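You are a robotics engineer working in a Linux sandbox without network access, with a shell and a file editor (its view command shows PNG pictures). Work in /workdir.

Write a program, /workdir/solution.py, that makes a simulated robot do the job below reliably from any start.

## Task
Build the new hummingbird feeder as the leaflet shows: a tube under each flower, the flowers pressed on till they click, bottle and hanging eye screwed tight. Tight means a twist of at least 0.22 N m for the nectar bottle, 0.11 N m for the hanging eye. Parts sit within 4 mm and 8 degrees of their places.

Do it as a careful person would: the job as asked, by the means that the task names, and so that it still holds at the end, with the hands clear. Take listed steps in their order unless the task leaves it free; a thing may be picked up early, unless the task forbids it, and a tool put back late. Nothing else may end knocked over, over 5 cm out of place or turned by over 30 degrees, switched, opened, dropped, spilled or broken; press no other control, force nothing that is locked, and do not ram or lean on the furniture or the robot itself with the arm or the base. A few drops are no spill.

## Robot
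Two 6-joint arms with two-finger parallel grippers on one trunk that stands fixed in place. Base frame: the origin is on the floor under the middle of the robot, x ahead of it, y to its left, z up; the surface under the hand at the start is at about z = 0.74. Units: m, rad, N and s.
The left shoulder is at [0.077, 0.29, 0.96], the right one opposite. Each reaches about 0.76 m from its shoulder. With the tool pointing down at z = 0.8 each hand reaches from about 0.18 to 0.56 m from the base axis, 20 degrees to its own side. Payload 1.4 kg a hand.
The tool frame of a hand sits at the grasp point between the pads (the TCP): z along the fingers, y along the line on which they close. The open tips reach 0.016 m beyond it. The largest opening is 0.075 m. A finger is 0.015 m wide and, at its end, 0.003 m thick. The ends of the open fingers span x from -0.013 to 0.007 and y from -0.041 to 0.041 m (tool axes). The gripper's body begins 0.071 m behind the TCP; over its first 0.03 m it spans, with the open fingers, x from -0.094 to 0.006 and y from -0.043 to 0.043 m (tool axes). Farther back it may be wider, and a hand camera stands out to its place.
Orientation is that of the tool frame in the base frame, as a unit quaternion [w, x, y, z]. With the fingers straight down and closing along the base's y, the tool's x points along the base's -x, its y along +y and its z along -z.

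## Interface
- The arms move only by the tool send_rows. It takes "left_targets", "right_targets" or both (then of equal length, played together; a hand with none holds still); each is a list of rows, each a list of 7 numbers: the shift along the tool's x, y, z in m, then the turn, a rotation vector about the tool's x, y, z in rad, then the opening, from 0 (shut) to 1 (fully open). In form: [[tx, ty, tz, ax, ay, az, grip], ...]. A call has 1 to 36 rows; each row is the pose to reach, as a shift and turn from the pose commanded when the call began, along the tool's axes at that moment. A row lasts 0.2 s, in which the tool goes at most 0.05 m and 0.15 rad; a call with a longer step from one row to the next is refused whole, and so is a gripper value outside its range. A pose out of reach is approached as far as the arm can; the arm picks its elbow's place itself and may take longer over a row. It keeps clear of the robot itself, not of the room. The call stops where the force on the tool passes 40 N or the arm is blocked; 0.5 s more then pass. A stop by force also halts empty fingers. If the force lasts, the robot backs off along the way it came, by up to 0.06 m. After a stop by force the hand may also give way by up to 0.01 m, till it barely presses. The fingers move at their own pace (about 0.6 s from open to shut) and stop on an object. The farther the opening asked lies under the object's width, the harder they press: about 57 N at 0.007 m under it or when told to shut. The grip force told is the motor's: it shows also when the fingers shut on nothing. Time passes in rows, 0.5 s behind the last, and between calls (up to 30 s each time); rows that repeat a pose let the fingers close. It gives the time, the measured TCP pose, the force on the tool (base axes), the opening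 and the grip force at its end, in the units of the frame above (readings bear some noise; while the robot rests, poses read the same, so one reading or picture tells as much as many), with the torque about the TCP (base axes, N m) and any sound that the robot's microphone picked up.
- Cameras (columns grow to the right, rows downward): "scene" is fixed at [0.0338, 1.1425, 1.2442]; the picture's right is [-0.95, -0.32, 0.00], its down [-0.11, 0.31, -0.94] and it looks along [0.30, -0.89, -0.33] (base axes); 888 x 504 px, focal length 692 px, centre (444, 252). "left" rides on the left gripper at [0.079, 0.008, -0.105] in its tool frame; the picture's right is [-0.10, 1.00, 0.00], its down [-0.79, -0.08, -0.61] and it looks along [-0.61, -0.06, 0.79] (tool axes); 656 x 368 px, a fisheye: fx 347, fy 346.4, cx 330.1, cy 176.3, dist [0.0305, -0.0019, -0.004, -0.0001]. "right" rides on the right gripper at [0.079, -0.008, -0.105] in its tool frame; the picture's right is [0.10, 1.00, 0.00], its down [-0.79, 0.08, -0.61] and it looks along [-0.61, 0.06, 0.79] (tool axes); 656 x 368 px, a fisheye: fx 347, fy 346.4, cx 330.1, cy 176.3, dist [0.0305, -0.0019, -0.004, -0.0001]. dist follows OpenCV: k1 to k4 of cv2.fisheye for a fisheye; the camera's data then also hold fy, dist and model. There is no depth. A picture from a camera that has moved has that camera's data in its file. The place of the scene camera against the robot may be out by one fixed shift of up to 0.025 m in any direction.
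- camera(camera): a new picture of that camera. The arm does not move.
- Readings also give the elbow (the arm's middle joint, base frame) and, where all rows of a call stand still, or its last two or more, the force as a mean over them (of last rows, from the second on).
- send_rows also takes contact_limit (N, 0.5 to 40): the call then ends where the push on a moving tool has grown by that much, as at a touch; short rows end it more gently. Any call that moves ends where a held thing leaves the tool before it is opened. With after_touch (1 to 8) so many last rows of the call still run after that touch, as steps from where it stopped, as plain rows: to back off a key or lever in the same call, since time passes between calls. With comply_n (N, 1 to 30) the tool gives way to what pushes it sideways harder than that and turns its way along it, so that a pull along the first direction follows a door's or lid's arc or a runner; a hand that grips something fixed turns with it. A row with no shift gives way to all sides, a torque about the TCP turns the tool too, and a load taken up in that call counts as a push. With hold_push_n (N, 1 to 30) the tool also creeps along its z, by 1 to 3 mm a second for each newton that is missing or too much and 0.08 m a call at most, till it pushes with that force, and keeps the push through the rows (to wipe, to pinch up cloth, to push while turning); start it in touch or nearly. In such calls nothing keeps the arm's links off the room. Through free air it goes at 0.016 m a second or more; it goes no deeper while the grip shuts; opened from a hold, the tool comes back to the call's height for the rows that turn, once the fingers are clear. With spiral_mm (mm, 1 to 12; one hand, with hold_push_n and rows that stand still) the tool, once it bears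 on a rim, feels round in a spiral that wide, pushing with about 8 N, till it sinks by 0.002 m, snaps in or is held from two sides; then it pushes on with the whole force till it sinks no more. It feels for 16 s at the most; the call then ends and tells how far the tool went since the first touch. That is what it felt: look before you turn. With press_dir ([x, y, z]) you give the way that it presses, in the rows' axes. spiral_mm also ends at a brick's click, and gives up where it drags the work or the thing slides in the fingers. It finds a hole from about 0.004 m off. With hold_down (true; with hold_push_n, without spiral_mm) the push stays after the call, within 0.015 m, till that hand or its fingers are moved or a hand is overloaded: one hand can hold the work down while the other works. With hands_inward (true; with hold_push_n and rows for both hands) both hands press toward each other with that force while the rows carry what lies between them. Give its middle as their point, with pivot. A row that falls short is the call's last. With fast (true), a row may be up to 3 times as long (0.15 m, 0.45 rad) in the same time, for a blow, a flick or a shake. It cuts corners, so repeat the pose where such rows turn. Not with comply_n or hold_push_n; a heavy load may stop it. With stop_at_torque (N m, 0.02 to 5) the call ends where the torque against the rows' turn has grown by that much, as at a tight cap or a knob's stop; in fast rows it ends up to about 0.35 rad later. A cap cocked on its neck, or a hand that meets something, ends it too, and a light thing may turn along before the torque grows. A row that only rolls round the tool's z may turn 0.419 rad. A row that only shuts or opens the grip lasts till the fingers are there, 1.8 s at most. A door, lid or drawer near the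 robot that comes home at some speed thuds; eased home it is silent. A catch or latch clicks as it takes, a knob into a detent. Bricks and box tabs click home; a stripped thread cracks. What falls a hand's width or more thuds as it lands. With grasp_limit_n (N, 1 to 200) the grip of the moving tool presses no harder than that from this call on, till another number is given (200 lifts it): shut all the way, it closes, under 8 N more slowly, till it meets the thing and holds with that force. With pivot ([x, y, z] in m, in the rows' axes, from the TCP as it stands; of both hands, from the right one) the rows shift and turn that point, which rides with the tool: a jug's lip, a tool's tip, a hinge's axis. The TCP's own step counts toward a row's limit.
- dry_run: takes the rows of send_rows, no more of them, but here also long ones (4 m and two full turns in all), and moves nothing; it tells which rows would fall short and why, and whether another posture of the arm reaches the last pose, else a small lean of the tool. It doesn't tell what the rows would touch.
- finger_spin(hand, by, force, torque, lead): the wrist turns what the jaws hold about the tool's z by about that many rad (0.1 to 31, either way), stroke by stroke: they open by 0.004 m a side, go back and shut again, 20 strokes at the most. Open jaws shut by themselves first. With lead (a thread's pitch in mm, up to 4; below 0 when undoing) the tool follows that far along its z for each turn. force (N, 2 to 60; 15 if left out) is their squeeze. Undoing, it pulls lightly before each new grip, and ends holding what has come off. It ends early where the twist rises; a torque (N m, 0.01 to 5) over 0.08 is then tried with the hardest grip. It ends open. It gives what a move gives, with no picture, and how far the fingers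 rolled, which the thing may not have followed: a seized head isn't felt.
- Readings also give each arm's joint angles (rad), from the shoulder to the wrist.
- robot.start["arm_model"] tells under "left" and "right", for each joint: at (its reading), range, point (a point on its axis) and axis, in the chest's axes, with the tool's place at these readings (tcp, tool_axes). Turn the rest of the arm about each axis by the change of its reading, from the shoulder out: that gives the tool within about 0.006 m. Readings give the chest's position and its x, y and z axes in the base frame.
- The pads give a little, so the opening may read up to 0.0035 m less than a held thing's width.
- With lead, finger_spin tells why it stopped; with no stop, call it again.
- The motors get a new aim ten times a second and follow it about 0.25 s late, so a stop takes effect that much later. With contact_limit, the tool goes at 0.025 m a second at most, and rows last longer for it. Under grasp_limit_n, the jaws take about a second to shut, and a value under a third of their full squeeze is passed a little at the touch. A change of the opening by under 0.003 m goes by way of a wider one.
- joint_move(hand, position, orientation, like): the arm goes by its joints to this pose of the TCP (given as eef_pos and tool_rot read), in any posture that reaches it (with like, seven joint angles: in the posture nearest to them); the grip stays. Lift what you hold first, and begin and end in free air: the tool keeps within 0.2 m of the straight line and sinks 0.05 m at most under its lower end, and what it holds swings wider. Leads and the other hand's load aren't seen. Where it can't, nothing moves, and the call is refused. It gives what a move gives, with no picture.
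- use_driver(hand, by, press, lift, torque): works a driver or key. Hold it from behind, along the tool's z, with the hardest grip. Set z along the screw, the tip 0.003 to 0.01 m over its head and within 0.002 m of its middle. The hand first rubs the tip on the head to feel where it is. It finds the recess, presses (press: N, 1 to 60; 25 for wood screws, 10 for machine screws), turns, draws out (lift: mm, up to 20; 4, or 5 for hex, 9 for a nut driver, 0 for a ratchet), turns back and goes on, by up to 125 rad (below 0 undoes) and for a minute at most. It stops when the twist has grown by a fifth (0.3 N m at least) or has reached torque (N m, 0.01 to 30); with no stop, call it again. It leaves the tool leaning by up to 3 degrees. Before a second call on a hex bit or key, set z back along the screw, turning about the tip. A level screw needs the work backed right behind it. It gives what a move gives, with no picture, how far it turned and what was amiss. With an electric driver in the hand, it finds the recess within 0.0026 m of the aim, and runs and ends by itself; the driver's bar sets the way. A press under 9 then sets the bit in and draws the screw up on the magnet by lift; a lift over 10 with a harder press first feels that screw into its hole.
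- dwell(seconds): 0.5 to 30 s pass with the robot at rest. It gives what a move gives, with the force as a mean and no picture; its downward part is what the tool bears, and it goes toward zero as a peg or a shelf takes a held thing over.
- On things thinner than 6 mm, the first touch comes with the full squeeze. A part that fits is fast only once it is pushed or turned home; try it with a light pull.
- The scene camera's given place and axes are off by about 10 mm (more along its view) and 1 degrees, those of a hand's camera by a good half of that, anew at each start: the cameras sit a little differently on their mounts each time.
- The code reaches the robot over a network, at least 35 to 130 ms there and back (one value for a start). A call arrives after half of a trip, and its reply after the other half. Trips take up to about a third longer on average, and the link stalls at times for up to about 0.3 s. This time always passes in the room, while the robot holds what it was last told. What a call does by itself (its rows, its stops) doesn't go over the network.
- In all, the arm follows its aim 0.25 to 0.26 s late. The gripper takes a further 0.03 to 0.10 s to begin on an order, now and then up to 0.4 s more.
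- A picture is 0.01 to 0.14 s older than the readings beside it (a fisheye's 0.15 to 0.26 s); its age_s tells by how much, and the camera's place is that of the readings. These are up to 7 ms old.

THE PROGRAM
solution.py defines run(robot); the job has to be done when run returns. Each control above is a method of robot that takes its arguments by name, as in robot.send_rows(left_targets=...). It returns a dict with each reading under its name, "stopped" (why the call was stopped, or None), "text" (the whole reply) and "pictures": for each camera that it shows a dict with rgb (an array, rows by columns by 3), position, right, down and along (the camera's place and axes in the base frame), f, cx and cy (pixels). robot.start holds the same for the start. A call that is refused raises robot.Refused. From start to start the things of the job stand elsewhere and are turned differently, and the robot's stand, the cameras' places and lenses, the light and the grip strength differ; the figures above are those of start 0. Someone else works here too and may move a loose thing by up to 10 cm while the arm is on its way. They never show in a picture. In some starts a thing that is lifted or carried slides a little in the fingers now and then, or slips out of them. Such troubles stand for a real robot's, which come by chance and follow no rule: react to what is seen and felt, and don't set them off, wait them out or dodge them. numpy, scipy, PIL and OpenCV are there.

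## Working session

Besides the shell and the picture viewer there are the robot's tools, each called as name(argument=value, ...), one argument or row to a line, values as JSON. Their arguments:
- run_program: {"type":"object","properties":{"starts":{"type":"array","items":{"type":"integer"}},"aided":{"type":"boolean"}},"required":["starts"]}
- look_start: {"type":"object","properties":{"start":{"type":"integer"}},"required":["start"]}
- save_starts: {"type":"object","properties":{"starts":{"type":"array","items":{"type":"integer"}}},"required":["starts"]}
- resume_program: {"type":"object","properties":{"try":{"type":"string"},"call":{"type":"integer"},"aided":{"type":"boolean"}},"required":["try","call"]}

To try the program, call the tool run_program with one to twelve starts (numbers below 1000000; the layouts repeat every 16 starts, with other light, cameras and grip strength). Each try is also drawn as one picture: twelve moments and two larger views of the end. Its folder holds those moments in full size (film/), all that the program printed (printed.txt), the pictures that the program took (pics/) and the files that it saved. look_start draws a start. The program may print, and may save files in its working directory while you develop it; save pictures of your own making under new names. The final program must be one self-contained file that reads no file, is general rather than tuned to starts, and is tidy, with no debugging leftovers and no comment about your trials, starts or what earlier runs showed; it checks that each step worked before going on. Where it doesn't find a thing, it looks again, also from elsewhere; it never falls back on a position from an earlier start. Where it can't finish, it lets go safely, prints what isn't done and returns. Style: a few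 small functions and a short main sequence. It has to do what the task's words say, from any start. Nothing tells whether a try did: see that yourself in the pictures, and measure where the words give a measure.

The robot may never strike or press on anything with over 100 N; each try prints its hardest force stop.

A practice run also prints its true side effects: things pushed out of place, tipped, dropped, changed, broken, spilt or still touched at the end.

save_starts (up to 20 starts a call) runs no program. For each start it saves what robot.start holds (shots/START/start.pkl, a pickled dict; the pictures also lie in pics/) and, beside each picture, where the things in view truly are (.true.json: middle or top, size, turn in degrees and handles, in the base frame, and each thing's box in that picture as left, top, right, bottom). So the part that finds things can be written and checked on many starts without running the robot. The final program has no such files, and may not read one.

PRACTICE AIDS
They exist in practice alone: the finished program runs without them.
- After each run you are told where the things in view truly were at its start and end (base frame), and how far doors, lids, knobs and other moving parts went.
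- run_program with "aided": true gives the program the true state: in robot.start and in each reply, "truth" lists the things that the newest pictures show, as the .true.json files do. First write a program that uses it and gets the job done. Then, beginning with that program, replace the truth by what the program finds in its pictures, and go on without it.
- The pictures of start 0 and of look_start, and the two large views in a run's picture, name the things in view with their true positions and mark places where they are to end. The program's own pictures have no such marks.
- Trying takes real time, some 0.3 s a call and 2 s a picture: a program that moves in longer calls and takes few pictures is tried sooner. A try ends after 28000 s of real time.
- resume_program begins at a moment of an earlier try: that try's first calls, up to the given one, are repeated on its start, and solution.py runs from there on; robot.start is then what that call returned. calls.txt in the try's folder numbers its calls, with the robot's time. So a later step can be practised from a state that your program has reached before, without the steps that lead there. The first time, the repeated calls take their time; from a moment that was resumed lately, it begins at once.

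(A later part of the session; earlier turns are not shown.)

```bash
cd /workdir && cat lib/p5_plan.py
```

```text
# ---------------------------------------------------------------- planning

ALL_ROUND = np.arange(24) * pi / 12
TILTS = np.radians([*range(-49, 50, 7), 52, 54.5, 56.5])
# The lowest corners of the camera and the palm.
BODY_CORNERS = np.array([(x, y * sign, z) for sign in (1, -1)
                         for x, y, z in ((106, 20, -124), (90, 20, -103), (-94, 43, -68), (6, 43, -68))]) * MM
# The robot's own plate and shoulders.
ROBOT = np.array([*product((0.09, 0.12, 0.15), np.arange(-0.45, 0.46, 0.01), (0.81, 0.835, 0.86)),
                  *[(x + dx, y + dy, z) for x, y, _ in SHOULDER.values()
                    for dx, dy in arc(0.068) for z in np.arange(0.87, 1.1, 0.02)]])

# How a part is held: the height on its axis, the directions in which the pads may close,
# its width there (mm), and a cost for a hold that is only second best.
HOLDS = {
    'basin': [(57, ALL_ROUND, 18, 0)],
    'cover': [(14.5, ALL_ROUND, 37.6, 0)],
    'tube': [(27, ALL_ROUND, 14.3, 0)],
    'flower': [(14, np.arange(10) * pi / 5, 30, 0), (14, (np.arange(10) + 0.5) * pi / 5, 31, 0.5)],
    'perch': [(37, (pi / 2, -pi / 2), 56, 0), (36, (0, pi), 7.7, 0.8)],
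    'ring': [(3, ALL_ROUND, 35.5, 0)],
    'bottle': [(72, ALL_ROUND, 56, 0)],
    'moat': [(21, ALL_ROUND, 51.5, 0)],
    'eye': [(26, (pi / 2, -pi / 2), 5, 0), (26, (0, pi), 28, 0.25)],
}
Grasp = namedtuple('Grasp', 'T width tilt cost')
Goals = namedtuple('Goals', 'poses costs exact')
Plan = namedtuple('Plan', 'cost body side grasp opening goals')
# The tool's pose about the point that it holds, for each tilt.
APPROACHES = np.array([turn(y=-tilt) @ DOWN @ at(0.001 - 0.003 * np.sin(tilt), 0, -PADS[2]) for tilt in TILTS])


def unknown_dots(world):
    """A steep hill over every large place far back where neither bare table nor a known thing has shown."""
    unknown = cv2.morphologyEx(1 - world.bare, cv2.MORPH_CLOSE, np.ones((5, 5))) & (1 - footprints(world.things(), 0.02))
    unknown = cv2.morphologyEx(unknown, cv2.MORPH_OPEN, np.ones((11, 11)))
    unknown[(MAP_POINTS[..., 0] < 0.5) | (abs(MAP_POINTS[..., 1]) > 0.52)] = 0
    height = cv2.distanceTransform(unknown, cv2.DIST_L2, 3) * CELL * 3
    return (MAP_POINTS + height[..., None] * [0, 0, 1])[(height > 0) & (height < 0.3)][::3]


def footprints(bodies, margin):
    taken = np.zeros(MAP_CELLS, np.uint8)
    for body in bodies:
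        cells = ((body.dots()[:, :2] - MAP_CORNER) / CELL).round().astype(int)
        taken[tuple(np.clip(cells, 0, np.array(MAP_CELLS) - 1).T)] = 1
    return (cv2.distanceTransform(1 - taken, cv2.DIST_L2, 3) * CELL <= margin).astype(np.uint8)


def obstacles(world, moving=None):
    """Dots on everything but what the hands hold, the thing that is to be moved and what rides on it."""
    fixed = [body for body in world.things()
             if not isinstance(body.parent, Hand) and not (moving and moving in (body, body.parent))]
    return np.vstack([ROBOT, unknown_dots(world), *[body.dots() for body in fixed]]).astype('f', order='F')


def tip_corners(opening):
    return np.array([(x, y * (opening / 2 + 0.003), 0.016) for x, y in product((0.006, -0.005), (1, -1))])


def seen_from(T, dots):
    return T[:3, :3].T.astype('f') @ dots.T - (T[:3, 3] @ T[:3, :3]).astype('f')[:, None]


def hand_gap(T, opening, dots):
    """The gap between the dots and the fingers, palm and camera of a hand at T, as far as it matters."""
    x, y, z = seen_from(T, dots)
    near = (abs(y) < 0.09) & (z < 0.04) & (z - x < 0.055) & ((x < 0.035) | (z < -0.07))
    x, y, z = x[near], abs(y[near]), z[near]
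    outer = opening / 2 + np.maximum(0.0057 - 0.17 * z, 0.0035 - 0.375 * z)
    fingers = x - 0.006, z - 0.016, -0.06 - z, 0.7 * (z - x - 0.021), opening / 2 - 0.01 - y, y - outer
    palm = x - 0.009, -0.1 - x, z + 0.06, -0.25 - z, y - 0.053
    camera = x - 0.108, -x, z + 0.1, -0.17 - z, 0.79 * x + 0.61 * z - 0.01, y - 0.028
    return min(reduce(np.maximum, sides).min(initial=0.04) for sides in (fingers, palm, camera))


def load_gap(T, mesh, dots):
    x, y, z = seen_from(T, dots)
    return np.max([np.hypot(x, y) - mesh.girth, -z, z - 2 * mesh.middle[2]], 0).min()


def clearance(hand, T, opening, dots, load=None):
    """The gap between a hand at T, with its load, and the dots, the table and the zone that the robot keeps out of."""
    gaps = [hand_gap(T, opening, dots) + hand.world.leeway, apply(T, BODY_CORNERS)[:, 2].min() - TABLE_Z,
            12 * (apply(T, tip_corners(opening))[:, 2].min() - TABLE_Z + 0.001)]
    if T[0, 3] < 0.33 and slack(hand.joints_for(T)) > 0:
        gaps.append(hand_gap(forward(hand.side, hand.joints_for(T)), opening, ROBOT) - 0.016)
    if load:
        gaps.append(load_gap(T @ load.T, load.mesh, dots))
    return min(gaps)


def crowding(gap):
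    return np.inf if gap < 0.001 else 3 * max(1 - gap / 0.012, 0) ** 2


def grasps(kind, T):
    """Tool poses that hold a part at pose T, with the pads closing as level as the surface under it demands."""
    floor = max(apply(T, MESH[kind].corners)[:, 2].min(), TABLE_Z)
    for height, directions, width, cost in HOLDS[kind]:
        point, width = apply(T, [[0, 0, height * MM]])[0], width * MM
        slope = np.clip((point[2] - floor - 0.008) / (width / 2 + 0.012), 0.2, 0.55)
        for x, y, z in np.c_[np.cos(directions), np.sin(directions)] @ T[:3, :2].T:
            if abs(z) < slope:
                tools = at(*point) @ turn(z=np.arctan2(-x, y)) @ turn(x=np.arcsin(z)) @ APPROACHES
                tools[:, 2, 3] += np.maximum(floor + 0.001 - apply(tools, tip_corners(width + 0.012))[..., 2].min(1), 0)
                yield from (Grasp(tool, width, tilt, cost + 2 * abs(z)) for tool, tilt in zip(tools, TILTS))


def backed_off(T, distance):
    return at(*unit([0, 0, 1] - T[:3, 2]) * distance) @ T


def strain(hand, T):
    """A cost that grows near the arm's limits and is endless beyond them."""
    q = hand.joints_for(T)
    cost = 0.1 * q[..., 5] ** 2 + np.maximum(0.3 - slack(q), 0) * 2 + np.maximum(0.9 - q[..., 2], 0) * 1.5
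    return np.where((slack(q) > 0.06) & (q[..., 2] > 0.42), cost, np.inf)


def distrust(hand, T):
    """A cost near the poses in which things have gone wrong."""
    scale = np.array([0.6, 0.6, 0.6, 0.06])
    return sum(1.2 * np.exp(-(((T - setback) / scale) ** 2).sum((-1, -2))) for setback in hand.setbacks)


def awkwardness(hand, T, exact=False):
    """The cost of working at a pose; it grows with the tool's tilt, most where exact work needs a good view."""
    tilt = np.arctan2(-T[..., 2, 0], -T[..., 2, 2])
    view = (tilt - 0.15) ** 2 + 6 * exact * np.maximum(abs(tilt) - 0.65, 0)
    return strain(hand, T) + np.minimum(0.2 * strain(hand, at(z=0.02) @ T), 2) + view + distrust(hand, T)


def cheapest(plans):
    return min(filter(None, plans), key=lambda plan: plan[0], default=None)


def easiest_place(hand, places, costs, width, dots, limit=np.inf):
    """The cost and index of the best of some tool poses at which to let go, if it is under the limit."""
    best = limit, None
    for k in np.argsort(costs)[:40]:
        if costs[k] < best[0] - 0.05:
            gap = clearance(hand, at(z=0.007) @ places[k], width + 0.01, dots)
            best = cheapest([best, (costs[k] + crowding(2 * gap), k)])
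    return best


def easiest_goal(world, hand, body, goals):
    """The index of the goal to which the hand best takes what it holds, or None."""
    places = goals.poses @ inv(body.T)
    costs = awkwardness(hand, places, goals.exact) + goals.costs
    return easiest_place(hand, places, costs, hand.width, obstacles(world, body))[1]


def approach(hand, grasp, dots):
    """The cost of getting the fingers round a part among its neighbours, and the best opening for it."""
    best = np.inf, None
    for spare, risk in ((0.019, 0), (0.013, 0.6), (0.009, 2), (0.006, 4)):
        if risk < best[0]:
            gap = clearance(hand, grasp.T, grasp.width + spare, dots)
            best = cheapest([best, (crowding(gap) + risk, grasp.width + spare)])
            if gap < -spare / 2:
                break
    if best[1] is None:
        return best
    return best[0] + max(crowding(clearance(hand, backed_off(grasp.T, way), best[1], dots)) for way in (0.02, 0.045)), best[1]


def plan_transfer(world, body, start, goals, dots):
    """The easiest arm and grasp for moving a part from a pose to one of the goals."""
    best, options = Plan(np.inf, *[None] * 5), list(grasps(body.kind, start))
    picks = np.reshape([grasp.T for grasp in options], (-1, 4, 4))
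    for hand in world.hands.values() if len(picks) and len(goals.poses) else ():
        costs = awkwardness(hand, picks) + [grasp.cost for grasp in options]
        usable = np.flatnonzero(costs < best.cost)
        places = goals.poses @ inv(start) @ picks[usable, None]
        costs = costs[usable, None] + awkwardness(hand, places, goals.exact) + goals.costs
        for tried, k in enumerate(np.argsort(costs.min(1))):
            if costs[k].min() + 0.02 * tried >= best.cost:
                break
            grasp = options[usable[k]]
            tight, opening = approach(hand, grasp, dots)
            cost, goal = easiest_place(hand, places[k], costs[k] + tight, grasp.width, dots, best.cost)
            if goal is not None:
                best = Plan(cost, body, hand.side, grasp, opening, goals)
    return best if best.body else None


def free_spots(world, body, centre, count):
    """Places on the bare table with room around them for the body, the nearest to a point first."""
    others = [other for other in world.things() if body not in (other, other.parent)]
    table = cv2.morphologyEx(world.bare | footprints(world.things(), 0.02), cv2.MORPH_CLOSE, np.ones((7, 7)))
    room = cv2.distanceTransform(table, cv2.DIST_L2, 3) * CELL > max(0.75 * body.mesh.girth, 0.07)
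    points, spots = MAP_POINTS[room & (footprints(others, max(body.mesh.radius + 0.015, 0.05)) == 0)][:, :2], []
    while len(points) and len(spots) < count:
        spots.append(points[norm(points - centre, axis=1).argmin()])
        points = points[norm(points - spots[-1], axis=1) > 0.08]
    return spots


def table_stops(world, body, centre):
    """Poses in which the part could be left on free places near a point; slim parts stand badly."""
    tilts = (0, pi / 2) if len(KINDS[body.kind].tilts) > 1 else (0,)
    spins = FIVE if lean(body.pose()) > 2.5 else FIVE[:1]
    stops = [(resting(body.kind, tipped(body.kind, tilt, yaw) @ spin, spot),
              2 * norm(spot - centre) + 4 * (body.kind in ('tube', 'perch') and not tilt))
             for spot, tilt, yaw, spin in product(free_spots(world, body, centre, 8 - len(spins)), tilts, ALL_ROUND[::2], spins)]
    if not stops:
        raise Hopeless('there is no room on the table')
    return Goals(*map(np.array, zip(*stops)), False)


def plan_relay(world, body, goals):
    """The first move of the easiest way to a goal that leads over one or two stops on the table."""
    dots, start = obstacles(world, body), body.pose()
    stops = table_stops(world, body, np.array([0.42, np.clip(start[1, 3], -0.2, 0.2)]))
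    for _ in range(2 if plan_transfer(world, body, start, Goals(start[None], 0, False), dots) else 0):
        onward = [plan_transfer(world, body, stop, goals, dots) for stop in stops.poses]
        useful = [k for k, plan in enumerate(onward) if plan]
        goals = Goals(stops.poses[useful], stops.costs[useful] + [1 + onward[k].cost for k in useful], False)
        plan = plan_transfer(world, body, start, goals, dots)
        if plan or not useful:
            return plan
    return None


def turned_about(axis, T, angles):
    """The pose T turned clockwise about the vertical through a point, by each of the angles."""
    return np.array([at(*axis) @ turn(z=-angle) @ at(*-axis) for angle in angles]) @ T


def sweep(hand, axis, T):
    """How far a hand at T can turn clockwise about the vertical through a point, up to half a turn."""
    angles = np.linspace(0, 3.1, 32)
    return angles[max(np.cumprod(strain(hand, turned_about(axis, T, angles)) < 0.7).sum() - 1, 0)]


def plan_stroke(world, body):
    """The arm and grasp with which a part on its thread can be turned farthest."""
    plans, axis = [], body.pose()[:3, 3]
    for hand, grasp in product(world.hands.values(), grasps(body.kind, upright(body.pose()))):
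        if 0.1 < grasp.tilt < 0.8 and strain(hand, grasp.T) < 0.8 and strain(hand, backed_off(grasp.T, 0.02)) < np.inf:
            cost = 2 * abs(grasp.tilt - 0.24) + grasp.cost + 3 * norm((hand.T - grasp.T)[:3, 3]) + distrust(hand, grasp.T)
            plans.append(Plan(cost - sweep(hand, axis, grasp.T), body, hand.side, grasp, max(grasp.width, 0.028) + 0.019, None))
    return cheapest(plans)


def stretched(hand, T, most=0.5):
    """Joint angles for a pose, with the tool leant outward about its tip by as much as reach demands."""
    axis = np.cross([0, 0, 1], unit((SHOULDER[hand.side] - T[:3, 3]) * [1, 1, 0]))
    for tilt in np.arange(0, most, 0.02):
        q = hand.joints_for(pose(T[:3, 3], rot(axis * tilt) @ T[:3, :3]))
        if slack(q) > 0.025 and q[2] > 0.38:
            return q
    return np.full(6, np.nan)


def straight(hand, start, end, step):
    """Joint angles along the straight way between two tool poses."""
    shift, spin = end[:3, 3] - start[:3, 3], rotvec(end @ inv(start))
    shares = np.linspace(0, 1, int(max(norm(shift) / step, norm(spin) / 0.09)) + 2)[1:]
    return np.array([stretched(hand, pose(start[:3, 3] + shift * s, rot(spin * s) @ start[:3, :3])) for s in shares])


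def raised(hand, T, height):
    """Joint angles for the pose lifted to a height, and drawn in toward the shoulder if reach demands."""
    inward = unit((SHOULDER[hand.side] - T[:3, 3]) * [1, 1, 0])
    for draw in np.arange(0, 0.45, 0.01):
        q = stretched(hand, at(*inward[:2] * draw, max(height - T[2, 3], 0)) @ T, min(0.05 + 5 * draw, 0.8))
        if slack(q) > 0 and q[2] > min(0.38 + 6 * (height - T[2, 3]), 0.7):
            break
    return q


def paced(corners):
    """Joint angles a row apart along straight ways between the corners; a stretched arm goes more slowly."""
    path = [corners[0]]
    for corner in corners[1:]:
        rows = 2
        while rows > 1:
            step = 0.085 * np.clip((path[-1][2] - 0.15) / 0.75, 0.4, 1)
            rows = int(abs((corner - path[-1]) * [1.3, 1.3, 1, 1, 1, 0.7]).max() / step) + 1
            path.append(path[-1] + (corner - path[-1]) / rows)


def plan_route(world, hand, end, opening, load):
    """The lowest way up, across and down that keeps the hand and its load well clear of everything."""
    dots, best = obstacles(world, load), (-np.inf, None)
    ends = [(T[:3, 3], clearance(hand, T, opening, dots, load)) for T in (hand.T, end)]
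    for height in min(hand.T[2, 3], end[2, 3]) + np.arange(0, 0.3, 0.025):
        corners = [hand.q, raised(hand, hand.T, height), raised(hand, end, height), stretched(hand, end)]
        if np.isnan(corners).any():
            continue
        path = paced(corners)
        margin = min(clearance(hand, T, opening, dots, load)
                     - min(0.02, *[gap + 0.15 * norm(T[:3, 3] - p) - 0.003 for p, gap in ends])
                     for T in map(hand.true_pose, path))
        best = max(best, (margin, path), key=lambda pair: pair[0])
        if margin > 0:
            break
    return best[1]
```

```bash
cd /workdir && cat lib/p6_arm.py lib/dbg.py dev_full.py load.py ed.py fk.sh
```

```text
# ---------------------------------------------------------------- moving an arm

STIFFNESS = np.array([80, 80, 80, 40, 10, 10])
SAG = np.array([0, -5, -3.3, -1, 0, 0]) * MM
# Dying swings of the wrist, in units of its joints' friction.
SHAKE = np.linspace([0, 0, 0, 2.3, 2.8, 2.8], [0, 0, 0, 0.9, 0.9, 0.9], 9) * (-1) ** np.arange(9)[:, None]


def friction(q):
    """How far each joint trails its command."""
    return np.array([8, 16 + 17 * abs(np.sin(q[1])), 15.4, 16, 14.3, 14.7]) * MM


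class Arm:
    """Moves one hand to true poses, leading each joint by as much as its friction holds it back."""

    def __init__(self, robot, world, side):
        self.robot, self.world, self.side = robot, world, side
        self.command, self.opening = self.hand.q, FULL_OPENING
        self.sag, self.heard = SAG.copy(), ''

    @property
    def hand(self):
        return self.world.hands[self.side]

    @property
    def load(self):
        return next(iter(self.world.riders(self.hand)), None)

    def rows_to(self, commands):
        """Take up to a call's worth of joint commands off the list; steps that are too long for a row are split."""
        path = [self.command]
        while commands and len(path) <= 36 and abs(path[-1] - path[0])[[0, 4, 5]].sum() < 2.7:
            step, change = inv(forward(self.side, path[-1])) @ forward(self.side, commands[0]), commands[0] - path[-1]
            rows = int(max(norm(step[:3, 3]) / 0.045, norm(rotvec(step)) / 0.14, abs(change).max() / 0.2)) + 1
            path.append(commands.pop(0) if rows == 1 else path[-1] + change / rows)
        return path[1:]

    def send(self, commands, opening=None, **options):
        """Play joint commands as rows; a new opening applies from half way on."""
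        commands = list(np.clip(commands, Q_LOW + [0, 0, 0.3, 0.01, 0.01, 0.01], Q_HIGH - 0.01))
        openings = [self.opening] * (len(commands) // 2)
        self.opening = self.opening if opening is None else min(opening, FULL_OPENING)
        while commands:
            path = self.rows_to(commands)
            steps = [inv(forward(self.side, self.command)) @ forward(self.side, q) for q in path]
            rows = [np.r_[T[:3, 3], rotvec(T), (openings.pop() if openings else self.opening) / FULL_OPENING].tolist() for T in steps]
            reply = self.robot.send_rows(**{self.side + '_targets': rows}, **options)
            self.hand.read(reply)
            self.command = self.hand.q if reply['stopped'] else path[-1]
            self.heard += str(reply.get('heard', ''))
            if 'out of reach' in reply['text']:
                self.rest()
            if reply['stopped'] and 'torque' not in reply['stopped']:
                raise Mishap(reply['stopped'])
            if reply['stopped']:
                break
        return reply

    def rest(self):
        """Command outright the pose that the hand is in; rows count from the command, so errors in it would add up."""
        q = np.clip(self.hand.q + self.sag, Q_LOW + 0.01, Q_HIGH - 0.01)
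        T = forward(self.side, q)
        orientation = np.roll(Rotation.from_matrix(T[:3, :3]).as_quat(), 1)
        with suppress(self.robot.Refused):
            self.hand.read(self.robot.joint_move(hand=self.side, position=T[:3, 3].tolist(), orientation=orientation.tolist()))
            self.command = q

    def follow(self, path, hold=2, relax=True, push=0.0, twist=0.0, **options):
        """Go along joint angles, while the load bears down with a push (N) and clockwise with a twist (N m)."""
        if path is None or np.isnan(path).any():
            raise Mishap('there is no way to that pose')
        path = np.vstack([self.hand.q, path])
        lead, commands = np.zeros(6), []
        for before, q in zip(path, path[1:]):
            lead = np.clip(lead + (q - before) / 0.0015, -1, 1)
            commands.append(q + self.sag + lead * friction(q) + self.effort(q, push, twist) * (not relax))
        end = path[-1] + self.sag + self.effort(path[-1], push, twist)
        return self.send(commands + [end + lead * friction(end)] * hold + [end] * relax, **options)

    def effort(self, q, push, twist):
        """How far the command must lie beyond the joints for such a push and twist."""
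        q = q + self.hand.error[:6]
        foot = forward(self.side, q) @ (self.load.T if self.load else at(z=0.016))
        return -np.array([0, 0, push, 0, 0, twist]) @ jacobian(self.side, q, foot[:3, 3]) / STIFFNESS

    def move(self, T, step=0.01, **options):
        return self.follow(straight(self.hand, self.hand.T, T, step), **options)

    def rise(self, height):
        self.move(self.hand.true_pose(raised(self.hand, self.hand.T, self.hand.T[2, 3] + height)), 0.005)

    def travel(self, T, opening=None):
        route = plan_route(self.world, self.hand, T, max(opening or 0, self.hand.width), self.load)
        self.follow(route, opening=opening)
        self.rest()

    def turn(self, axis, angle, **options):
        angles = np.linspace(0, angle, int(angle / 0.1) + 2)[1:]
        return self.follow(self.hand.joints_for(turned_about(axis, self.hand.T, angles)), relax=False, **options)

    def swing(self, T):
        """Turn the wrist to a pose nearby, while the fingertips keep to the straight way."""
        ends = self.hand.q, self.hand.joints_for(T)
        steps = int(abs(ends[1] - ends[0]).max() / 0.12) + 2
        poses = np.array([self.hand.true_pose(q) for q in np.linspace(*ends, steps)])
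        poses[:, :3, 3] = np.linspace(self.hand.T[:3, 3], T[:3, 3], steps)
        self.follow([stretched(self.hand, T) for T in poses[1:]])

    def error(self, T, point):
        """The shift of a point of the tool, and the turn, that would bring the hand to T."""
        return (apply(T, [point]) - apply(self.hand.T, [point]))[0], rotvec(T @ inv(self.hand.T))

    def settle(self, T, point, across, height):
        """Bring a point of the tool to where it is at T: by the whole arm, then by the wrist alone."""
        for attempt in range(4):
            shift, spin = self.error(T, point)
            if abs(shift[2]) < height * (1 + attempt / 4) and norm(shift[:2]) < 0.004 and norm(spin[:2]) < 0.035:
                break
            self.move(T)
            self.sag += 0.25 * np.clip(self.command - self.sag - self.hand.q, -0.01, 0.01) * [0, 1, 1, 1, 0, 0]
        for attempt in range(2):
            shift, spin = self.error(T, point)
            if norm(shift[:2]) > across * (1 + attempt / 2) or abs(spin[2]) > 0.015 + 10 * across:
                self.shake(T, point)

    def shake(self, T, point, push=0.0):
        """Shake the wrist free of its friction, so that a point of the tool comes to rest right over where it is at T."""
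        q, (shift, spin) = self.hand.q, self.error(T, point)
        J = jacobian(self.side, q + self.hand.error[:6], apply(self.hand.T, [point])[0] - self.hand.shift)
        change = np.clip(np.linalg.solve(J[[0, 1, 5], 3:], [*shift[:2], spin[2]]), -0.05, 0.05)
        middle = np.r_[self.command[:3], (q + self.sag + self.effort(q, push, 0))[3:] + change - 0.002]
        self.send([*(middle + SHAKE * friction(q)), middle])

    def grip(self, opening):
        self.opening = min(opening, FULL_OPENING)
        self.send([self.command] * 2)

    def look(self, search=()):
        picture = Picture(self.robot.camera(camera=self.side)['pictures'][self.side]['rgb'])
        self.world.observe(self.hand, picture, search)
        return picture
def overlay(world,hand,rgb,sc=1.5):
    im=cv2.resize(np.asarray(rgb,np.uint8)[:,:,::-1],None,fx=sc,fy=sc,interpolation=cv2.INTER_CUBIC)
    B=world.in_view(hand);S=world.scene(hand,B)
    for b,(m,T),c in zip(B,S,contours(S)):
        uv=project(apply(T,c.points))
        for u in uv: cv2.circle(im,tuple((((u+.5)*sc-.5)*4).round().astype(int)),3,(0,255,0) if b.seen else (255,0,255),-1,cv2.LINE_AA,2)
        if len(uv) and b.kind in KINDS: cv2.putText(im,b.kind[:2]+'%d'%(getattr(b,'q',0)*100),tuple((uv.max(0)*sc).astype(int)),0,0.4,(0,0,0),1,cv2.LINE_AA)
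    return im
_follow=World.follow
def follow(self,picture,hand,body,contour):
    m=_follow(self,picture,hand,body,contour);body.q=m.quality;return m
World.follow=follow
def describe(b):
    T=b.pose();return '%s(%.0f %.0f %.0f l%.0f h%.0f c%d)'%(b.kind,*b.middle()*1000,np.degrees(lean(T)),np.degrees(heading(T)),b.credit)
class G: cap=2000;t=0;calls=0;log=None;n=0;rec=None;world=None;last=None
def fmt(a):
    if isinstance(a,(float,np.floating)): return '%.1f'%(a*1000)
    if isinstance(a,np.ndarray): return '['+' '.join('%.1f'%(x*1000) for x in a.ravel())+']'
    return str(a)
def note(*a):
    if G.log is None: G.log=open('log.txt','w')
    print('%d t%.0f'%(G.calls,G.t),*map(fmt,a),file=G.log,flush=True)
class Spy:
    def __init__(s,robot): s.r=robot;s.start=robot.start;s.Refused=robot.Refused;s.known=set(robot.start)|{'stopped','text','pictures','truth'}
    def __getattr__(s,name):
        def call(**k):
            if G.calls>G.cap: raise RuntimeError('call cap')
            G.calls+=1;o=getattr(s.r,name)(**k);G.t=o.get('t',G.t)
            if 't' in o: G.last=o
            if 'truth' in o: G.truth=o['truth']
            x={a:b for a,b in o.items() if a not in s.known and 'mean' not in a and 'allow' not in a and a not in ('taken','stops so far') and 'stopped' not in a}
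            if x or o.get('stopped'): note('  reply',name,(o.get('stopped') or '')[:90],str(x)[:200])
            return o
        return call
if 'Builder' in globals():
    _look=Arm.look
    def look(self,*a,**k):
        rgb=_look(self,*a,**k);h=self.hand
        if G.rec is None: G.rec=open('rec.pkl','wb')
        pickle.dump(dict(call=G.calls,side=self.side,q=h.q,err=h.error.copy(),hand=h.T,w=h.width,cam=h.camera.pose(),truth=getattr(G,'truth',None),B=[(b.kind,b.pose(),b.seen,id(b)) for b in self.world.in_view(h)],Q=[getattr(b,'q',0) for b in self.world.in_view(h)]),G.rec);G.rec.flush()
        return rgb
    Arm.look=look
    _send=Arm.send
    def send(self,*a,**k):
        o=_send(self,*a,**k);s=self.side
        with open('moves.pkl','ab') as f: pickle.dump((G.calls,s,self.command,self.hand.q,np.r_[o[s+'_wrist_force'],o[s+'_ft_torque']],self.sag.copy(),sys._getframe(1).f_code.co_name,np.array(a[0])),f)
        return o
    Arm.send=send
    _pick=Builder.pick
    def pick(self,plan):
        body=plan.body;note('PICK',describe(body),plan.side,'tilt %.0f w%.0f o%.0f cost %.1f'%(np.degrees(plan.grasp.tilt),plan.grasp.width*1000,plan.opening*1000,plan.cost),'' if plan.goals.exact else 'TO TABLE')
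        _pick(self,plan);arm=self.busy
        note('  held w',arm.hand.width,body.T[:3,3],'q%.2f'%body.quality)
    Builder.pick=pick
    def posture(h,T):
        q=h.joints_for(T);return '%s tilt %.0f r%.0f q3 %.2f q5 %.1f q6 %.1f'%(h.side,np.degrees(np.arctan2(-T[2,0],-T[2,2])),1000*norm((T[:3,3]-SHOULDER[h.side])[:2]),q[2],q[4],q[5])
    _fit=Builder.fit
    def fit(self,arm,seat): note('FIT',seat_pose(seat)[:2,3],posture(arm.hand,seat_pose(seat)@inv(arm.load.T)));_fit(self,arm,seat)
    Builder.fit=fit
    _sd=Builder.set_down
    def set_down(self,arm,T): b=arm.load;note('SET',T[:2,3],'lean %.0f'%np.degrees(lean(T)),posture(arm.hand,T@inv(b.T)));_sd(self,arm,T);note('  lies',describe(b))
    Builder.set_down=set_down
def checkpoint(b,kind): save(b,kind)
def guarded(f):
    def run(robot):
        try: f(Spy(robot))
        except Exception:
            import traceback;note('CRASH',traceback.format_exc())
        note('cpu %.0f'%time.process_time())
    return run
def save(b,name):
    r=b.robot
    for o in (b,*b.arms.values()): o.robot=None
    import types;m=sys.modules.setdefault('dev',types.ModuleType('dev'))
    for c in (Builder,Arm,World,Hand,Body,Mesh,Plan,Grasp,Goals): c.__module__='dev';setattr(m,c.__name__,c)
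    M={x:x.mesh for x in b.world.members if isinstance(x,Body)}
    for x in M: x.mesh=None
    pickle.dump(b,open(f'state_{G.calls:04d}_{name}.pkl','wb'))
    for x in M: x.mesh=M[x]
    for o in (b,*b.arms.values()): o.robot=r
def restore(f,robot=None):
    import types;m=sys.modules.setdefault('dev',types.ModuleType('dev'))
    for c in (Builder,Arm,World,Hand,Body,Mesh,Plan,Grasp,Goals): setattr(m,c.__name__,c)
    f=sorted(glob.glob('/workdir/runs/'+f))[-1];b=pickle.load(open(f,'rb'));G.calls=int(os.path.basename(f)[6:10])
    for x in b.world.members:
        if isinstance(x,Body): x.mesh=MESH.get(x.kind);x.missed=False
        else: x.setbacks=getattr(x,'setbacks',[])
    if not hasattr(b,'busy'):
        b.busy,b.plan,b.deliveries=b.arms['right'],None,0
        for a in b.arms.values(): a.sag=SAG.copy()
    for o in (b,*b.arms.values()): o.robot=robot;o.heard='';o.last_place=getattr(o,'last_place',WORKPLACE)
    return b
import sys;sys.path.insert(0,'/workdir')
from load import *
load(globals());exec(open('/workdir/lib/dbg.py').read())
@guarded
def run(robot):
    b=Builder(robot);b.survey();note('SURVEY',{k:len(b.world.things(k)) for k in KINDS if b.world.lacks(k)},*[describe(x) for x in b.world.things() if x.credit<2 or lean(x.pose())>.2 or x.kind=='basin']);save(b,'survey')
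    build(b,PLACES);save(b,'end')
import os;os.environ['OPENBLAS_NUM_THREADS']='1'
import glob,pickle,json,time,sys
from mont import mont
def source(upto=9):
    out=[]
    for f in sorted(glob.glob('/workdir/lib/p*.py')):
        if int(os.path.basename(f)[1])<=upto: out.append((f,open(f).read().replace('#PALETTE\n',open('/workdir/lib/palette.txt').read().replace('\n',' ')+'\n')))
    return out
def load(g,upto=9):
    for f,s in source(upto): exec(compile(s,f,'exec'),g)
    g['np'].set_printoptions(precision=2,suppress=True,linewidth=200)
import re
def sub(f,a,b,n=1):
    f='/workdir/lib/'+[x for x in __import__('os').listdir('/workdir/lib') if x.startswith(f)][0];s=open(f).read()
    assert s.count(a)>=1 and (n==0 or s.count(a)==n),(f,s.count(a),a);open(f,'w').write(s.replace(a,b))
def put(f,text):
    """replace the def/class that text begins with (same indentation)"""
    f='/workdir/lib/'+[x for x in __import__('os').listdir('/workdir/lib') if x.startswith(f)][0];s=open(f).read();text=text.strip('\n')
    m=re.match(r'( *)((?:def|class) \w+[(:])',text);ind=m.group(1)
    hits=list(re.finditer(r'^'+ind+re.escape(m.group(2))+r'.*\n(?:(?:'+ind+r' +.*)?\n)*',s,re.M));assert len(hits)==1,(f,m.group(2),len(hits))
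    h=hits[0];tail=h.group(0)[len(h.group(0).rstrip('\n')):];open(f,'w').write(s[:h.start()]+text+tail+s[h.end():])
# compact offline plan listing
for s in "$@"; do echo "== $s"; python fake.py "${RUN:-018}_start$s/state*survey*" 2>&1 | awk '/PICK/{k=$3;sub(/\(.*/,"",k);c=$0;sub(/.*cost /,"",c); if(c+0>1.6||/TABLE/||(k=="perch"&&/w8/)){print;p=1}else p=0;next} /FIT/{if(p)print;next} {print}' | cut -c1-120; done
```

```bash
cd /workdir && sed -n 1,260p lib/p7_job.py
```

```text
# ---------------------------------------------------------------- building

# In the leaflet's order: on what each part sits and where, how deep it goes in,
# how far short of that it may stop in the fingers, and the push (N) that sets it home.
Place = namedtuple('Place', 'host seats depth short push')
PLACES = {
    'cover': Place('basin', [at(z=0.028)], 0.037, 0.003, 3),
    'tube': Place('cover', [T @ at(0.05, 0, -0.017) for T in FIVE], 0.02, 0.012, 1.5),
    'flower': Place('tube', [at(z=0.0235)], 0.0085, 0.003, 8),
    'perch': Place('basin', [T @ at(0.1039, 0, 0.006) for T in FIVE], 0.0145, 0.004, 3),
    'ring': Place('basin', [at(z=0.05)], 0.015, 0.008, 1.5),
    'bottle': Place('basin', [at(z=0.0605)], 0.0045, 0.0022, 3),
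    'moat': Place('bottle', [at(z=0.1)], 0.0345, 0.012, 1.5),
    'eye': Place('bottle', [at(z=0.131)], 0.0035, 0.0018, 2),
}
# The twist (N m) to be read at the wrist, with a margin for the joints' friction.
TWISTS = {'bottle': 0.5, 'eye': 0.32}
# Where a seat is tried, one after the other, about the place where it shows: along the tool's x and y.
TRIES = np.array([(0, 0), (0, 0), (1.3, 0), (-1.3, 0), (0, 0.9), (0, -0.9), (2.6, 0), (-2.6, 0)]) * MM
Seat = namedtuple('Seat', 'host T')

# Poses of the right hand from which the table is looked over: x, y, z, turn and tilt.
PARK = (0.27, -0.48, 0.97, 0.9, 0)
VIEWS = [(0.30, -0.18, 0.96, 1.4, 0), (0.42, -0.14, 0.97, 0.3, 0.2), (0.36, -0.24, 0.96, -1.2, 0), (0.43, -0.36, 0.97, 0, 0.2)]
NARROW = 0.008
WORKPLACE = np.array([0.35, 0.0])


def view_pose(side, x, y, z, yaw, tilt):
    sign = 1 if side == 'right' else -1
    return at(x, y * sign, z) @ turn(z=yaw * sign) @ turn(y=-tilt) @ DOWN


def seat_pose(seat, height=0.0):
    return upright(seat.host.pose() @ seat.T @ at(z=height))


def seat_goals(seats):
    return Goals(np.array([seat_pose(seat) for seat in seats]), 0, True)


def offset(body, seat):
    return (body.pose() - seat_pose(seat))[:3, 3]


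def sits(body, seat, above=0.0035):
    x, y, z = offset(body, seat)
    return np.hypot(x, y) < 0.004 and -0.01 < z < above and lean(body.pose()) < 0.13


def shoulder_distance(xy):
    return min(norm(xy - shoulder[:2]) for shoulder in SHOULDER.values())


class Builder:
    def __init__(self, robot):
        self.robot, self.world = robot, World(robot.start)
        self.arms = {side: Arm(robot, self.world, side) for side in SHOULDER}
        self.busy, self.last_place = self.arms['right'], WORKPLACE
        self.plan, self.deliveries = None, 0

    @property
    def basin(self):
        return self.world.things('basin')[0]

    @property
    def holder(self):
        return next((arm for arm in self.arms.values() if arm.load), None)

    def loose(self, *kinds):
        return [body for body in self.world.things(*kinds) if not body.parent]

    def fitted(self, *kinds):
        return [body for body in self.world.things(*kinds) if isinstance(body.parent, Body)]

    def missing(self, kind):
        return KINDS[kind].count - sum(body.fast for body in self.fitted(kind))

    def open_seats(self, kind, yaws=(0,)):
        """The seats in which no part of the kind is fast yet, each turned by the yaws."""
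        host, done = PLACES[kind].host, [body for body in self.fitted(kind) if body.fast]
        seats = [Seat(body, T @ turn(z=yaw)) for body in ([self.basin] if host == 'basin' else self.fitted(host))
                 for T in PLACES[kind].seats for yaw in yaws]
        return [seat for seat in seats if all(norm(offset(body, seat)[:2]) > 0.02 for body in done)]

    def choices(self, kind):
        """The open seats in every turn that the part may have there."""
        seats = self.open_seats(kind, np.arange(0, 6.28, KINDS[kind].period if kind in ('cover', 'perch') else pi / 12))
        if not seats:
            raise Hopeless(f'there is no seat for a {kind}')
        return seats

    # ------------------------------------------------------------ looking

    def park(self, arm):
        T = view_pose(arm.side, *PARK)
        if norm((arm.hand.T - T)[:3, 3]) > 0.04:
            arm.travel(T)

    def use(self, side):
        """The arm of that side, with the other one out of its way."""
        for arm in self.arms.values():
            if arm.side != side:
                self.park(arm)
        if self.busy.side != side:
            self.busy = self.arms[side]
            self.busy.rest()
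        return self.busy

    def survey(self):
        """Look over the table; the arms' offsets are found from its large things first, then everything is."""
        large = ('basin', 'cover', 'ring')
        shots = [(side, arm.hand.q, arm.hand.width, Picture(self.robot.start['pictures'][side]['rgb']))
                 for side, arm in self.arms.items()]
        for side, _, _, picture in shots * 2:
            self.world.observe(self.world.hands[side], picture, large)
        for side, view in [('right', PARK), *product(['left'], VIEWS + [PARK]), *product(['right'], VIEWS[::-1])]:
            arm = self.arms[side]
            with suppress(Mishap):
                arm.travel(view_pose(side, *view), NARROW)
            shots.append((side, arm.hand.q, arm.hand.width, arm.look(large)))
        self.world.start_over()
        for side, q, width, picture in shots:
            self.world.hands[side].moved(q, width)
            self.world.observe(self.world.hands[side], picture, KINDS)

    def views_of(self, xy):
        """Bring the nearer hand, or else the free one, to one view of a place after another."""
        side, other = ('left', 'right') if xy[1] > 0 else ('right', 'left')
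        if self.arms[side].load:
            side, xy = other, np.clip(xy, [0, -0.18], [1, 0.18])
        arm, bearing = self.use(side), np.arctan2(*(xy - SHOULDER[side][:2])[::-1])
        for yaw in (0, 1.1, -1.1):
            q = raised(arm.hand, at(*xy, 0.85) @ turn(z=bearing + yaw) @ at(x=-0.07) @ DOWN, 0.94)
            if slack(q) > 0.03 and clearance(arm.hand, arm.hand.true_pose(q), NARROW, obstacles(self.world)) > 0.012:
                with suppress(Mishap):
                    arm.travel(arm.hand.true_pose(q), NARROW)
                yield arm

    def find(self, kind):
        """Make sure that a loose thing of the kind is known: look near the last place of work, then all over."""
        places = np.array([self.last_place, *product((0.27, 0.45, 0.62), (-0.48, -0.16, 0.16, 0.48))])
        views = (arm for xy in sorted(places, key=lambda xy: norm(xy - self.last_place)) for arm in self.views_of(xy))
        while not self.loose(kind):
            arm = next(views, None)
            if not arm:
                raise Hopeless(f'no {kind} is to be seen')
            arm.look(KINDS)

    def inspect(self, kind):
        """Look where something went wrong, until the basin and all parts of the kind have shown again."""
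        for arm in self.views_of(self.last_place):
            picture = arm.look()
            if self.basin_missed():
                self.world.relocate(picture, arm.hand, self.basin)
            for seat in self.open_seats(kind):
                self.world.probe(picture, arm.hand, kind, self.basin, seat_pose(seat))
            self.world.observe(arm.hand, picture, KINDS)
            if not self.in_doubt(kind):
                return
        for body in self.fitted(kind):
            if not body.credit:
                self.world.forget(body)

    def in_doubt(self, kind):
        return self.world.lacks(kind) or not all(body.credit for body in [self.basin, *self.fitted(kind)])

    def basin_missed(self):
        bodies = [self.basin, *self.fitted('cover', 'bottle')]
        return any(body.missed for body in bodies) and not any(body.seen for body in bodies)

    def confirm(self, arm, body):
        """Look, and insist that the picture does not tell against the thing being where it is thought to be."""
        picture = arm.look()
        if arm.load and arm.load.missed:
            self.world.refit(picture, arm.hand, arm.load)
        if body.kind == 'basin' and not body.parent and self.basin_missed():
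            self.world.relocate(picture, arm.hand, body)
        if body is not arm.load and (self.basin_missed() if body.kind == 'basin' else body.missed or not body.credit):
            body.credit = 0
            if not body.parent and not body.fast:
                self.world.forget(body)
                self.world.observe(arm.hand, picture, KINDS)
            raise Mishap(f'the {body.kind} does not show where it was')

    # ------------------------------------------------------------ taking and leaving

    def grasp(self, arm, plan, distances):
        """From nearby, steer the open fingers round the part by sight and shut them on it."""
        body, hold = plan.body, inv(plan.body.pose()) @ plan.grasp.T
        for distance in distances:
            self.confirm(arm, body)
            tolerance = 0.004 if distance else 0.0016
            arm.settle(backed_off(body.pose() @ hold, distance), PADS, tolerance, tolerance)
        if norm(arm.error(body.pose() @ hold, PADS)[0]) > 0.005:
            raise Mishap(f'the fingers did not get round the {body.kind}')
        arm.grip(plan.grasp.width + 0.005)
        arm.grip(0)
        if not -0.0045 < arm.hand.width - plan.grasp.width < 0.003:
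            raise Mishap(f'the fingers missed the {body.kind}')
        body.put(arm.hand, inv(arm.hand.T) @ body.pose(), IN_HAND, 0.4, PADS)
        self.plan, self.deliveries, arm.heard = plan, 0, ''

    def reach(self, plan):
        arm, self.last_place = self.use(plan.side), plan.grasp.T[:2, 3]
        arm.travel(backed_off(plan.grasp.T, 0.045), plan.opening)
        self.grasp(arm, plan, (0.02, 0.001, 0))
        return arm

    def pick(self, plan):
        arm = self.reach(plan)
        arm.rise({'basin': 0.01, 'perch': 0.025}.get(plan.body.kind, 0.02))
        self.confirm(arm, plan.body)

    def release(self, arm, seat=None):
        """Stop pushing, open the fingers and draw them back."""
        body = arm.load
        arm.follow([arm.hand.q], hold=0)
        T = body.pose()
        if seat:
            T = at(*seat_pose(seat, offset(body, seat)[2] * (body.kind in TWISTS))[:3, 3]) @ turn(z=heading(T))
            body.put(self.basin, inv(self.basin.pose()) @ T, SEATED, 0.3)
        elif lean(T) < 0.3:
            body.put(None, resting(body.kind, turn(z=heading(T)), T[:2, 3]), STANDING)
        else:
            body.put(None, T, FALLEN)
        arm.grip(max(arm.hand.width, 0.028) + 0.019 if body.kind in TWISTS else arm.hand.width + 0.011)
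        arm.move(backed_off(arm.hand.T, 0.025), 0.006)

    def set_down(self, arm, T):
        body, self.last_place = arm.load, T[:2, 3]
        arm.travel(at(z=0.012) @ T @ inv(body.T))
        self.confirm(arm, body)
        arm.settle(at(z=0.004) @ T @ inv(body.T), PADS, 0.004, 0.003)
        arm.move(at(z=(T - body.pose())[2, 3] - 0.001) @ arm.hand.T, 0.002, push=0.7)
        self.release(arm)
        self.confirm(arm, body)

    def put_away(self, arm):
        """Leave the load on the table: where it was meant to go, or else anywhere near."""
        stops = table_stops(self.world, arm.load, (arm.hand.T[:2, 3] + MIDDLE[arm.side][:2]) / 2)
        for goals in [self.plan.goals, stops] if self.plan.goals and not self.plan.goals.exact else [stops]:
            goal = easiest_goal(self.world, arm.hand, arm.load, goals)
            if goal is not None:
                return self.set_down(arm, goals.poses[goal])
        T = resting(arm.load.kind, pose(R=arm.load.pose()[:3, :3]), stops.poses[0, :2, 3])
        return self.set_down(arm, T)

    def withdraw(self):
        """After a mishap: remember the pose, feel whether the load is still held, and draw the hand back."""
        arm, body = self.busy, self.busy.load
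        arm.hand.setbacks.append(arm.hand.T)
        if body:
            arm.grip(0)
            if arm.hand.width < 0.6 * self.plan.grasp.width:
                self.last_place = arm.hand.T[:2, 3]
                self.lose(body)
            elif body.fast and body.kind != 'basin':
                self.release(arm, Seat(self.basin, inv(self.basin.pose()) @ body.pose()))
        if not arm.load and not arm.opening:
```

```bash
cd /workdir && sed -n 261,510p lib/p7_job.py
```

```text
            arm.grip(arm.hand.width + 0.012)
        if arm.hand.T[2, 3] < 0.93 or arm.load:
            arm.rise(0.04)

    def lose(self, body):
        if body.kind == 'basin':
            body.put(None, resting('basin', turn(z=heading(body.pose())), body.pose()[:2, 3]), STANDING)
            body.credit = 0
        else:
            self.world.forget(body)

    # ------------------------------------------------------------ fitting

    def peek(self, arm, T):
        """Check on the basin from one side of a pose in which the load will hide it."""
        dots = obstacles(self.world)
        poses = [at(z=height) @ T @ at(y=y) for height, y in product((0.01, 0.04, 0.07), (-0.1, 0.1))]
        costs = [strain(arm.hand, T) + crowding(clearance(arm.hand, T, arm.hand.width, dots, arm.load) - 0.01)
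                 + norm((T - arm.hand.T)[:3, 3]) for T in poses]
        if min(costs) < np.inf:
            arm.travel(poses[np.argmin(costs)])
            self.confirm(arm, self.basin)

    def aim(self, arm, seat, height, tolerance):
        """Hold the load's lower end at a height over its seat, going by what the camera shows of both."""
        body = arm.load
        for _ in range(3):
            self.confirm(arm, self.basin)
            target = seat_pose(seat, height) @ inv(body.T)
            shift, spin = arm.error(target, body.T[:3, 3])
            if norm(shift[:2]) < 1.3 * tolerance and abs(shift[2]) < 0.0015 + tolerance and norm(spin) < 0.05:
                break
            if norm(shift[:2]) > 0.012:
                arm.travel(at(z=0.008) @ target)
            else:
                arm.settle(target, body.T[:3, 3], tolerance, 0.001 + tolerance)

    def lower(self, arm, seat):
        """Lower the load, shaking it where it catches, and tell whether it went into the seat."""
        body, place = arm.load, PLACES[arm.load.kind]
        entry = min(max(place.depth - 0.006, 0), offset(body, seat)[2])
        for height, short, push, step in ((entry, min(place.short, 0.003), 1.5, 0.002), (0, place.short, place.push, 0.004)):
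            arm.move(seat_pose(seat, min(height, offset(body, seat)[2] - 0.001)) @ inv(body.T), step, push=push)
            note('  down', height, offset(body, seat))
            if offset(body, seat)[2] > height + short and not self.clicked(arm):
                arm.shake(seat_pose(seat, offset(body, seat)[2]) @ inv(body.T), body.T[:3, 3], push)
                note('  stirred', offset(body, seat))
            if offset(body, seat)[2] > height + short or self.clicked(arm):
                return self.clicked(arm)
        for push in (12, 18, 25) if body.kind == 'flower' else ():
            if not self.clicked(arm):
                arm.move(at(z=-0.002) @ arm.hand.T, push=push)
        return body.kind != 'flower' or self.clicked(arm)

    @staticmethod
    def clicked(arm):
        return arm.load.kind == 'flower' and 'snap' in arm.heard.split('pop')[-1]

    def insert(self, arm, seat):
        """Set the load into its seat; where it stays on the rim, learn from that, lift it and try a little to one side."""
        body, depth = arm.load, PLACES[arm.load.kind].depth
        if sits(body, seat, depth) and self.lower(arm, seat):
            return
        if body.kind == 'cover':
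            self.peek(arm, seat_pose(seat, depth + 0.016) @ inv(body.T))
        arm.travel(seat_pose(seat, depth + 0.016) @ inv(body.T))
        self.aim(arm, seat, depth + 0.007, 0.004)
        for shift in TRIES:
            aside = Seat(seat.host, at(*(arm.hand.T[:2, :2] @ shift) @ seat.host.pose()[:2, :2]) @ seat.T)
            self.aim(arm, aside, depth + 0.003, 0.0007)
            note('  aimed', offset(body, aside), wrap(heading(body.pose()) - heading(seat_pose(seat))), lean(body.pose()), 'q%.2f' % body.quality)
            if self.lower(arm, aside):
                return
            self.confirm(arm, self.basin)
            if abs(offset(body, seat)[2] - depth) < 0.004:
                self.world.touch(body, seat.host, offset(body, seat)[2] - depth)
            note('  touched', offset(body, seat), (offset(body, seat) * [1, 1, 0]) @ arm.hand.T[:3, :2])
            arm.move(at(z=depth + 0.004 - offset(body, seat)[2]) @ arm.hand.T, 0.004)
        raise Mishap(f'the {body.kind} did not go in')

    def fit(self, arm, seat):
        body, self.last_place = arm.load, self.basin.T[:2, 3]
        self.insert(arm, seat)
        body.fast = body.kind not in TWISTS or self.screw(arm)
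        self.leave(arm, seat)

    def leave(self, arm, seat):
        """Let go of a part on its seat, and see that it stays there."""
        body = arm.load
        self.release(arm, seat)
        self.confirm(arm, body)
        note('  after', offset(body, seat), lean(body.pose()), 'q%.2f' % body.quality, body.seen)
        body.fast &= sits(body, seat) or body.kind == 'flower'

    def screw(self, arm):
        """Turn the held part by one stroke; once it resists, go on in small steps. Tells whether it is tight."""
        axis, twist = arm.load.pose()[:3, 3], TWISTS[arm.load.kind]
        reply = arm.turn(axis, sweep(arm.hand, axis, arm.hand.T), push=4, stop_at_torque=0.4 * twist)
        note('  stroke', reply[arm.side + '_ft_torque'][2], arm.load.pose()[:3, 3])
        for _ in range(12 if reply['stopped'] else 0):
            reply = arm.turn(axis, 0.02, push=10, twist=twist)
            note('  tighten', reply[arm.side + '_ft_torque'][2], heading(arm.hand.T @ DOWN), arm.load.pose()[:3, 3])
            if reply[arm.side + '_ft_torque'][2] >= twist:
                return True
        return False

    # ------------------------------------------------------------ choosing the next step

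    def plan_basin(self, points, limit):
        """A move of the basin that brings some of its points within easy reach, if they are not and there is room."""
        def distance(T):
            return max(shoulder_distance(point[:2]) for point in apply(T @ inv(self.basin.T), points))

        if distance(self.basin.T) < limit:
            return None
        stops = [resting('basin', turn(z=heading(self.basin.T) + yaw), xy)
                 for xy in free_spots(self.world, self.basin, WORKPLACE, 2) for yaw in ALL_ROUND[::2] if abs(xy[1]) < 0.17]
        stops = np.array([T for T in stops if distance(T) < distance(self.basin.T) - 0.035])
        goals = Goals(stops, np.array([15 * distance(T) for T in stops]), False)
        return plan_transfer(self.world, self.basin, self.basin.T, goals, obstacles(self.world, self.basin))

    def plan_clearing(self, bodies, kinds, gap):
        """A move that takes away a loose part of those kinds which is nearer than the gap to one of the bodies."""
        def distance(other):
            return min((load_gap(other.pose(), other.mesh, body.dots()) for body in bodies if body is not other), default=1)

        for other in sorted(self.loose(*kinds), key=distance):
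            if distance(other) < gap:
                stops = table_stops(self.world, other, WORKPLACE + (other is not self.basin) * np.array([0.05, 0.3 * np.sign(other.T[1, 3])]))
                stops = stops._replace(costs=stops.costs + 3 * (1 - stops.poses[:, 2, 2]))
                plan = plan_transfer(self.world, other, other.T, stops, obstacles(self.world, other))
                if plan:
                    return plan
        return None

    def plan_fetch(self, bodies, goals):
        """The easiest move that brings one of the loose parts to a seat, or to a stop on its way there."""
        plan = cheapest(plan_transfer(self.world, body, body.pose(), goals, obstacles(self.world, body)) for body in bodies)
        if not plan or plan.cost > 3.5:
            plan = cheapest([plan, *[plan_relay(self.world, body, goals) for body in ([plan.body] if plan else bodies)]])
        return plan

    def plans(self, kind):
        """Moves that would help, the most urgent first; fallen parts go before the others, while there is a choice of seats."""
        goals, parts = seat_goals(self.choices(kind)), self.loose(kind)
        fallen = [body for body in parts if lean(body.T) > 0.5]
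        yield self.plan_clearing(parts, ['bottle'], 0.002)
        if not self.fitted(kind, 'ring'):
            yield self.plan_basin([self.basin.T[:3, 3]], 0.44)
        yield self.plan_fetch(fallen, goals)
        yield self.plan_clearing(fallen, PLACES, 0.015)
        yield self.plan_fetch([body for body in parts if body not in fallen], goals)
        yield self.plan_basin(goals.poses[:1, :3, 3], 0.4)
        yield self.plan_clearing(parts, HOLDS, 0.025)

    def fetch(self, kind):
        """Pick up what has to be moved next."""
        self.find(kind)
        for self.world.leeway in (0, 0.004):
            plan = next(filter(None, self.plans(kind)), None)
            if plan:
                return self.pick(plan)
        raise Hopeless(f'no hand can get at the {kind}')

    def deliver(self, arm):
        """Take the load to the easiest seat, unless it is bound for the table or has not gone in with this hold."""
        self.deliveries += 1
        if arm.load.kind in PLACES and self.deliveries <= 3 and (not self.plan.goals or self.plan.goals.exact):
            seats = self.choices(arm.load.kind)
            goal = easiest_goal(self.world, arm.hand, arm.load, seat_goals(seats))
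            if goal is not None:
                return self.fit(arm, seats[goal])
        return self.put_away(arm)

    def go_on(self, body):
        """Take hold of a part that is on its seat but not yet home, and screw or press it on."""
        seat = min(self.choices(body.kind), key=lambda seat: norm((seat_pose(seat) - body.pose()) * [1, 1, 1, 100]))
        if body.kind in TWISTS:
            plan = plan_stroke(self.world, body)
        else:
            plan = plan_transfer(self.world, body, body.pose(), seat_goals([seat]), obstacles(self.world, body) - [0, 0, 0.004])
        if not plan:
            raise Hopeless(f'no hand can get at the {body.kind}')
        if body.kind not in TWISTS:
            return self.fit(self.reach(plan), seat)
        arm, start = self.use(plan.side), backed_off(plan.grasp.T, 0.02)
        if norm((arm.hand.T - start)[:3, 3]) < 0.025 and arm.opening > plan.opening - 0.004:
            arm.swing(start)
        else:
            arm.travel(backed_off(start, 0.025), plan.opening)
        self.grasp(arm, plan, (0.001, 0))
        body.fast = self.screw(arm)
        return self.leave(arm, seat)

    def advance(self, kind):
        begun = [body for body in self.fitted(kind) if not body.fast]
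        if self.holder:
            self.deliver(self.use(self.holder.side))
        elif begun:
            self.go_on(begun[0])
        else:
            self.fetch(kind)

    def complete(self, kind):
        """Fit all parts of one kind, recovering from mishaps."""
        troubled = False
        for _ in range(2 * KINDS[kind].count + 24 + 16 * (kind in TWISTS)):
            try:
                if troubled:
                    self.withdraw()
                    if self.in_doubt(kind):
                        self.inspect(kind)
                    troubled = False
                if not self.missing(kind):
                    return
                checkpoint(self, kind)
                self.advance(kind)
            except (Mishap, self.robot.Refused) as mishap:
                note('MISHAP', mishap)
                troubled = True
        raise Hopeless(f'the {kind} failed too often')

    def stand_clear(self):
        """Put down what is still held, and take both hands away."""
        for arm in [self.busy, *self.arms.values()] * 2:
            with suppress(Mishap, Hopeless, self.robot.Refused):
                if arm.load:
                    self.put_away(arm)
                self.park(arm)


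def build(builder, kinds):
    try:
        builder.find('basin')
        builder.basin.fast = True
        for kind in kinds:
            builder.complete(kind)
    except Hopeless as reason:
        note('HOPELESS', kind, reason)
    builder.stand_clear()
    note('END missing', {kind: builder.missing(kind) for kind in PLACES if builder.missing(kind)})
```

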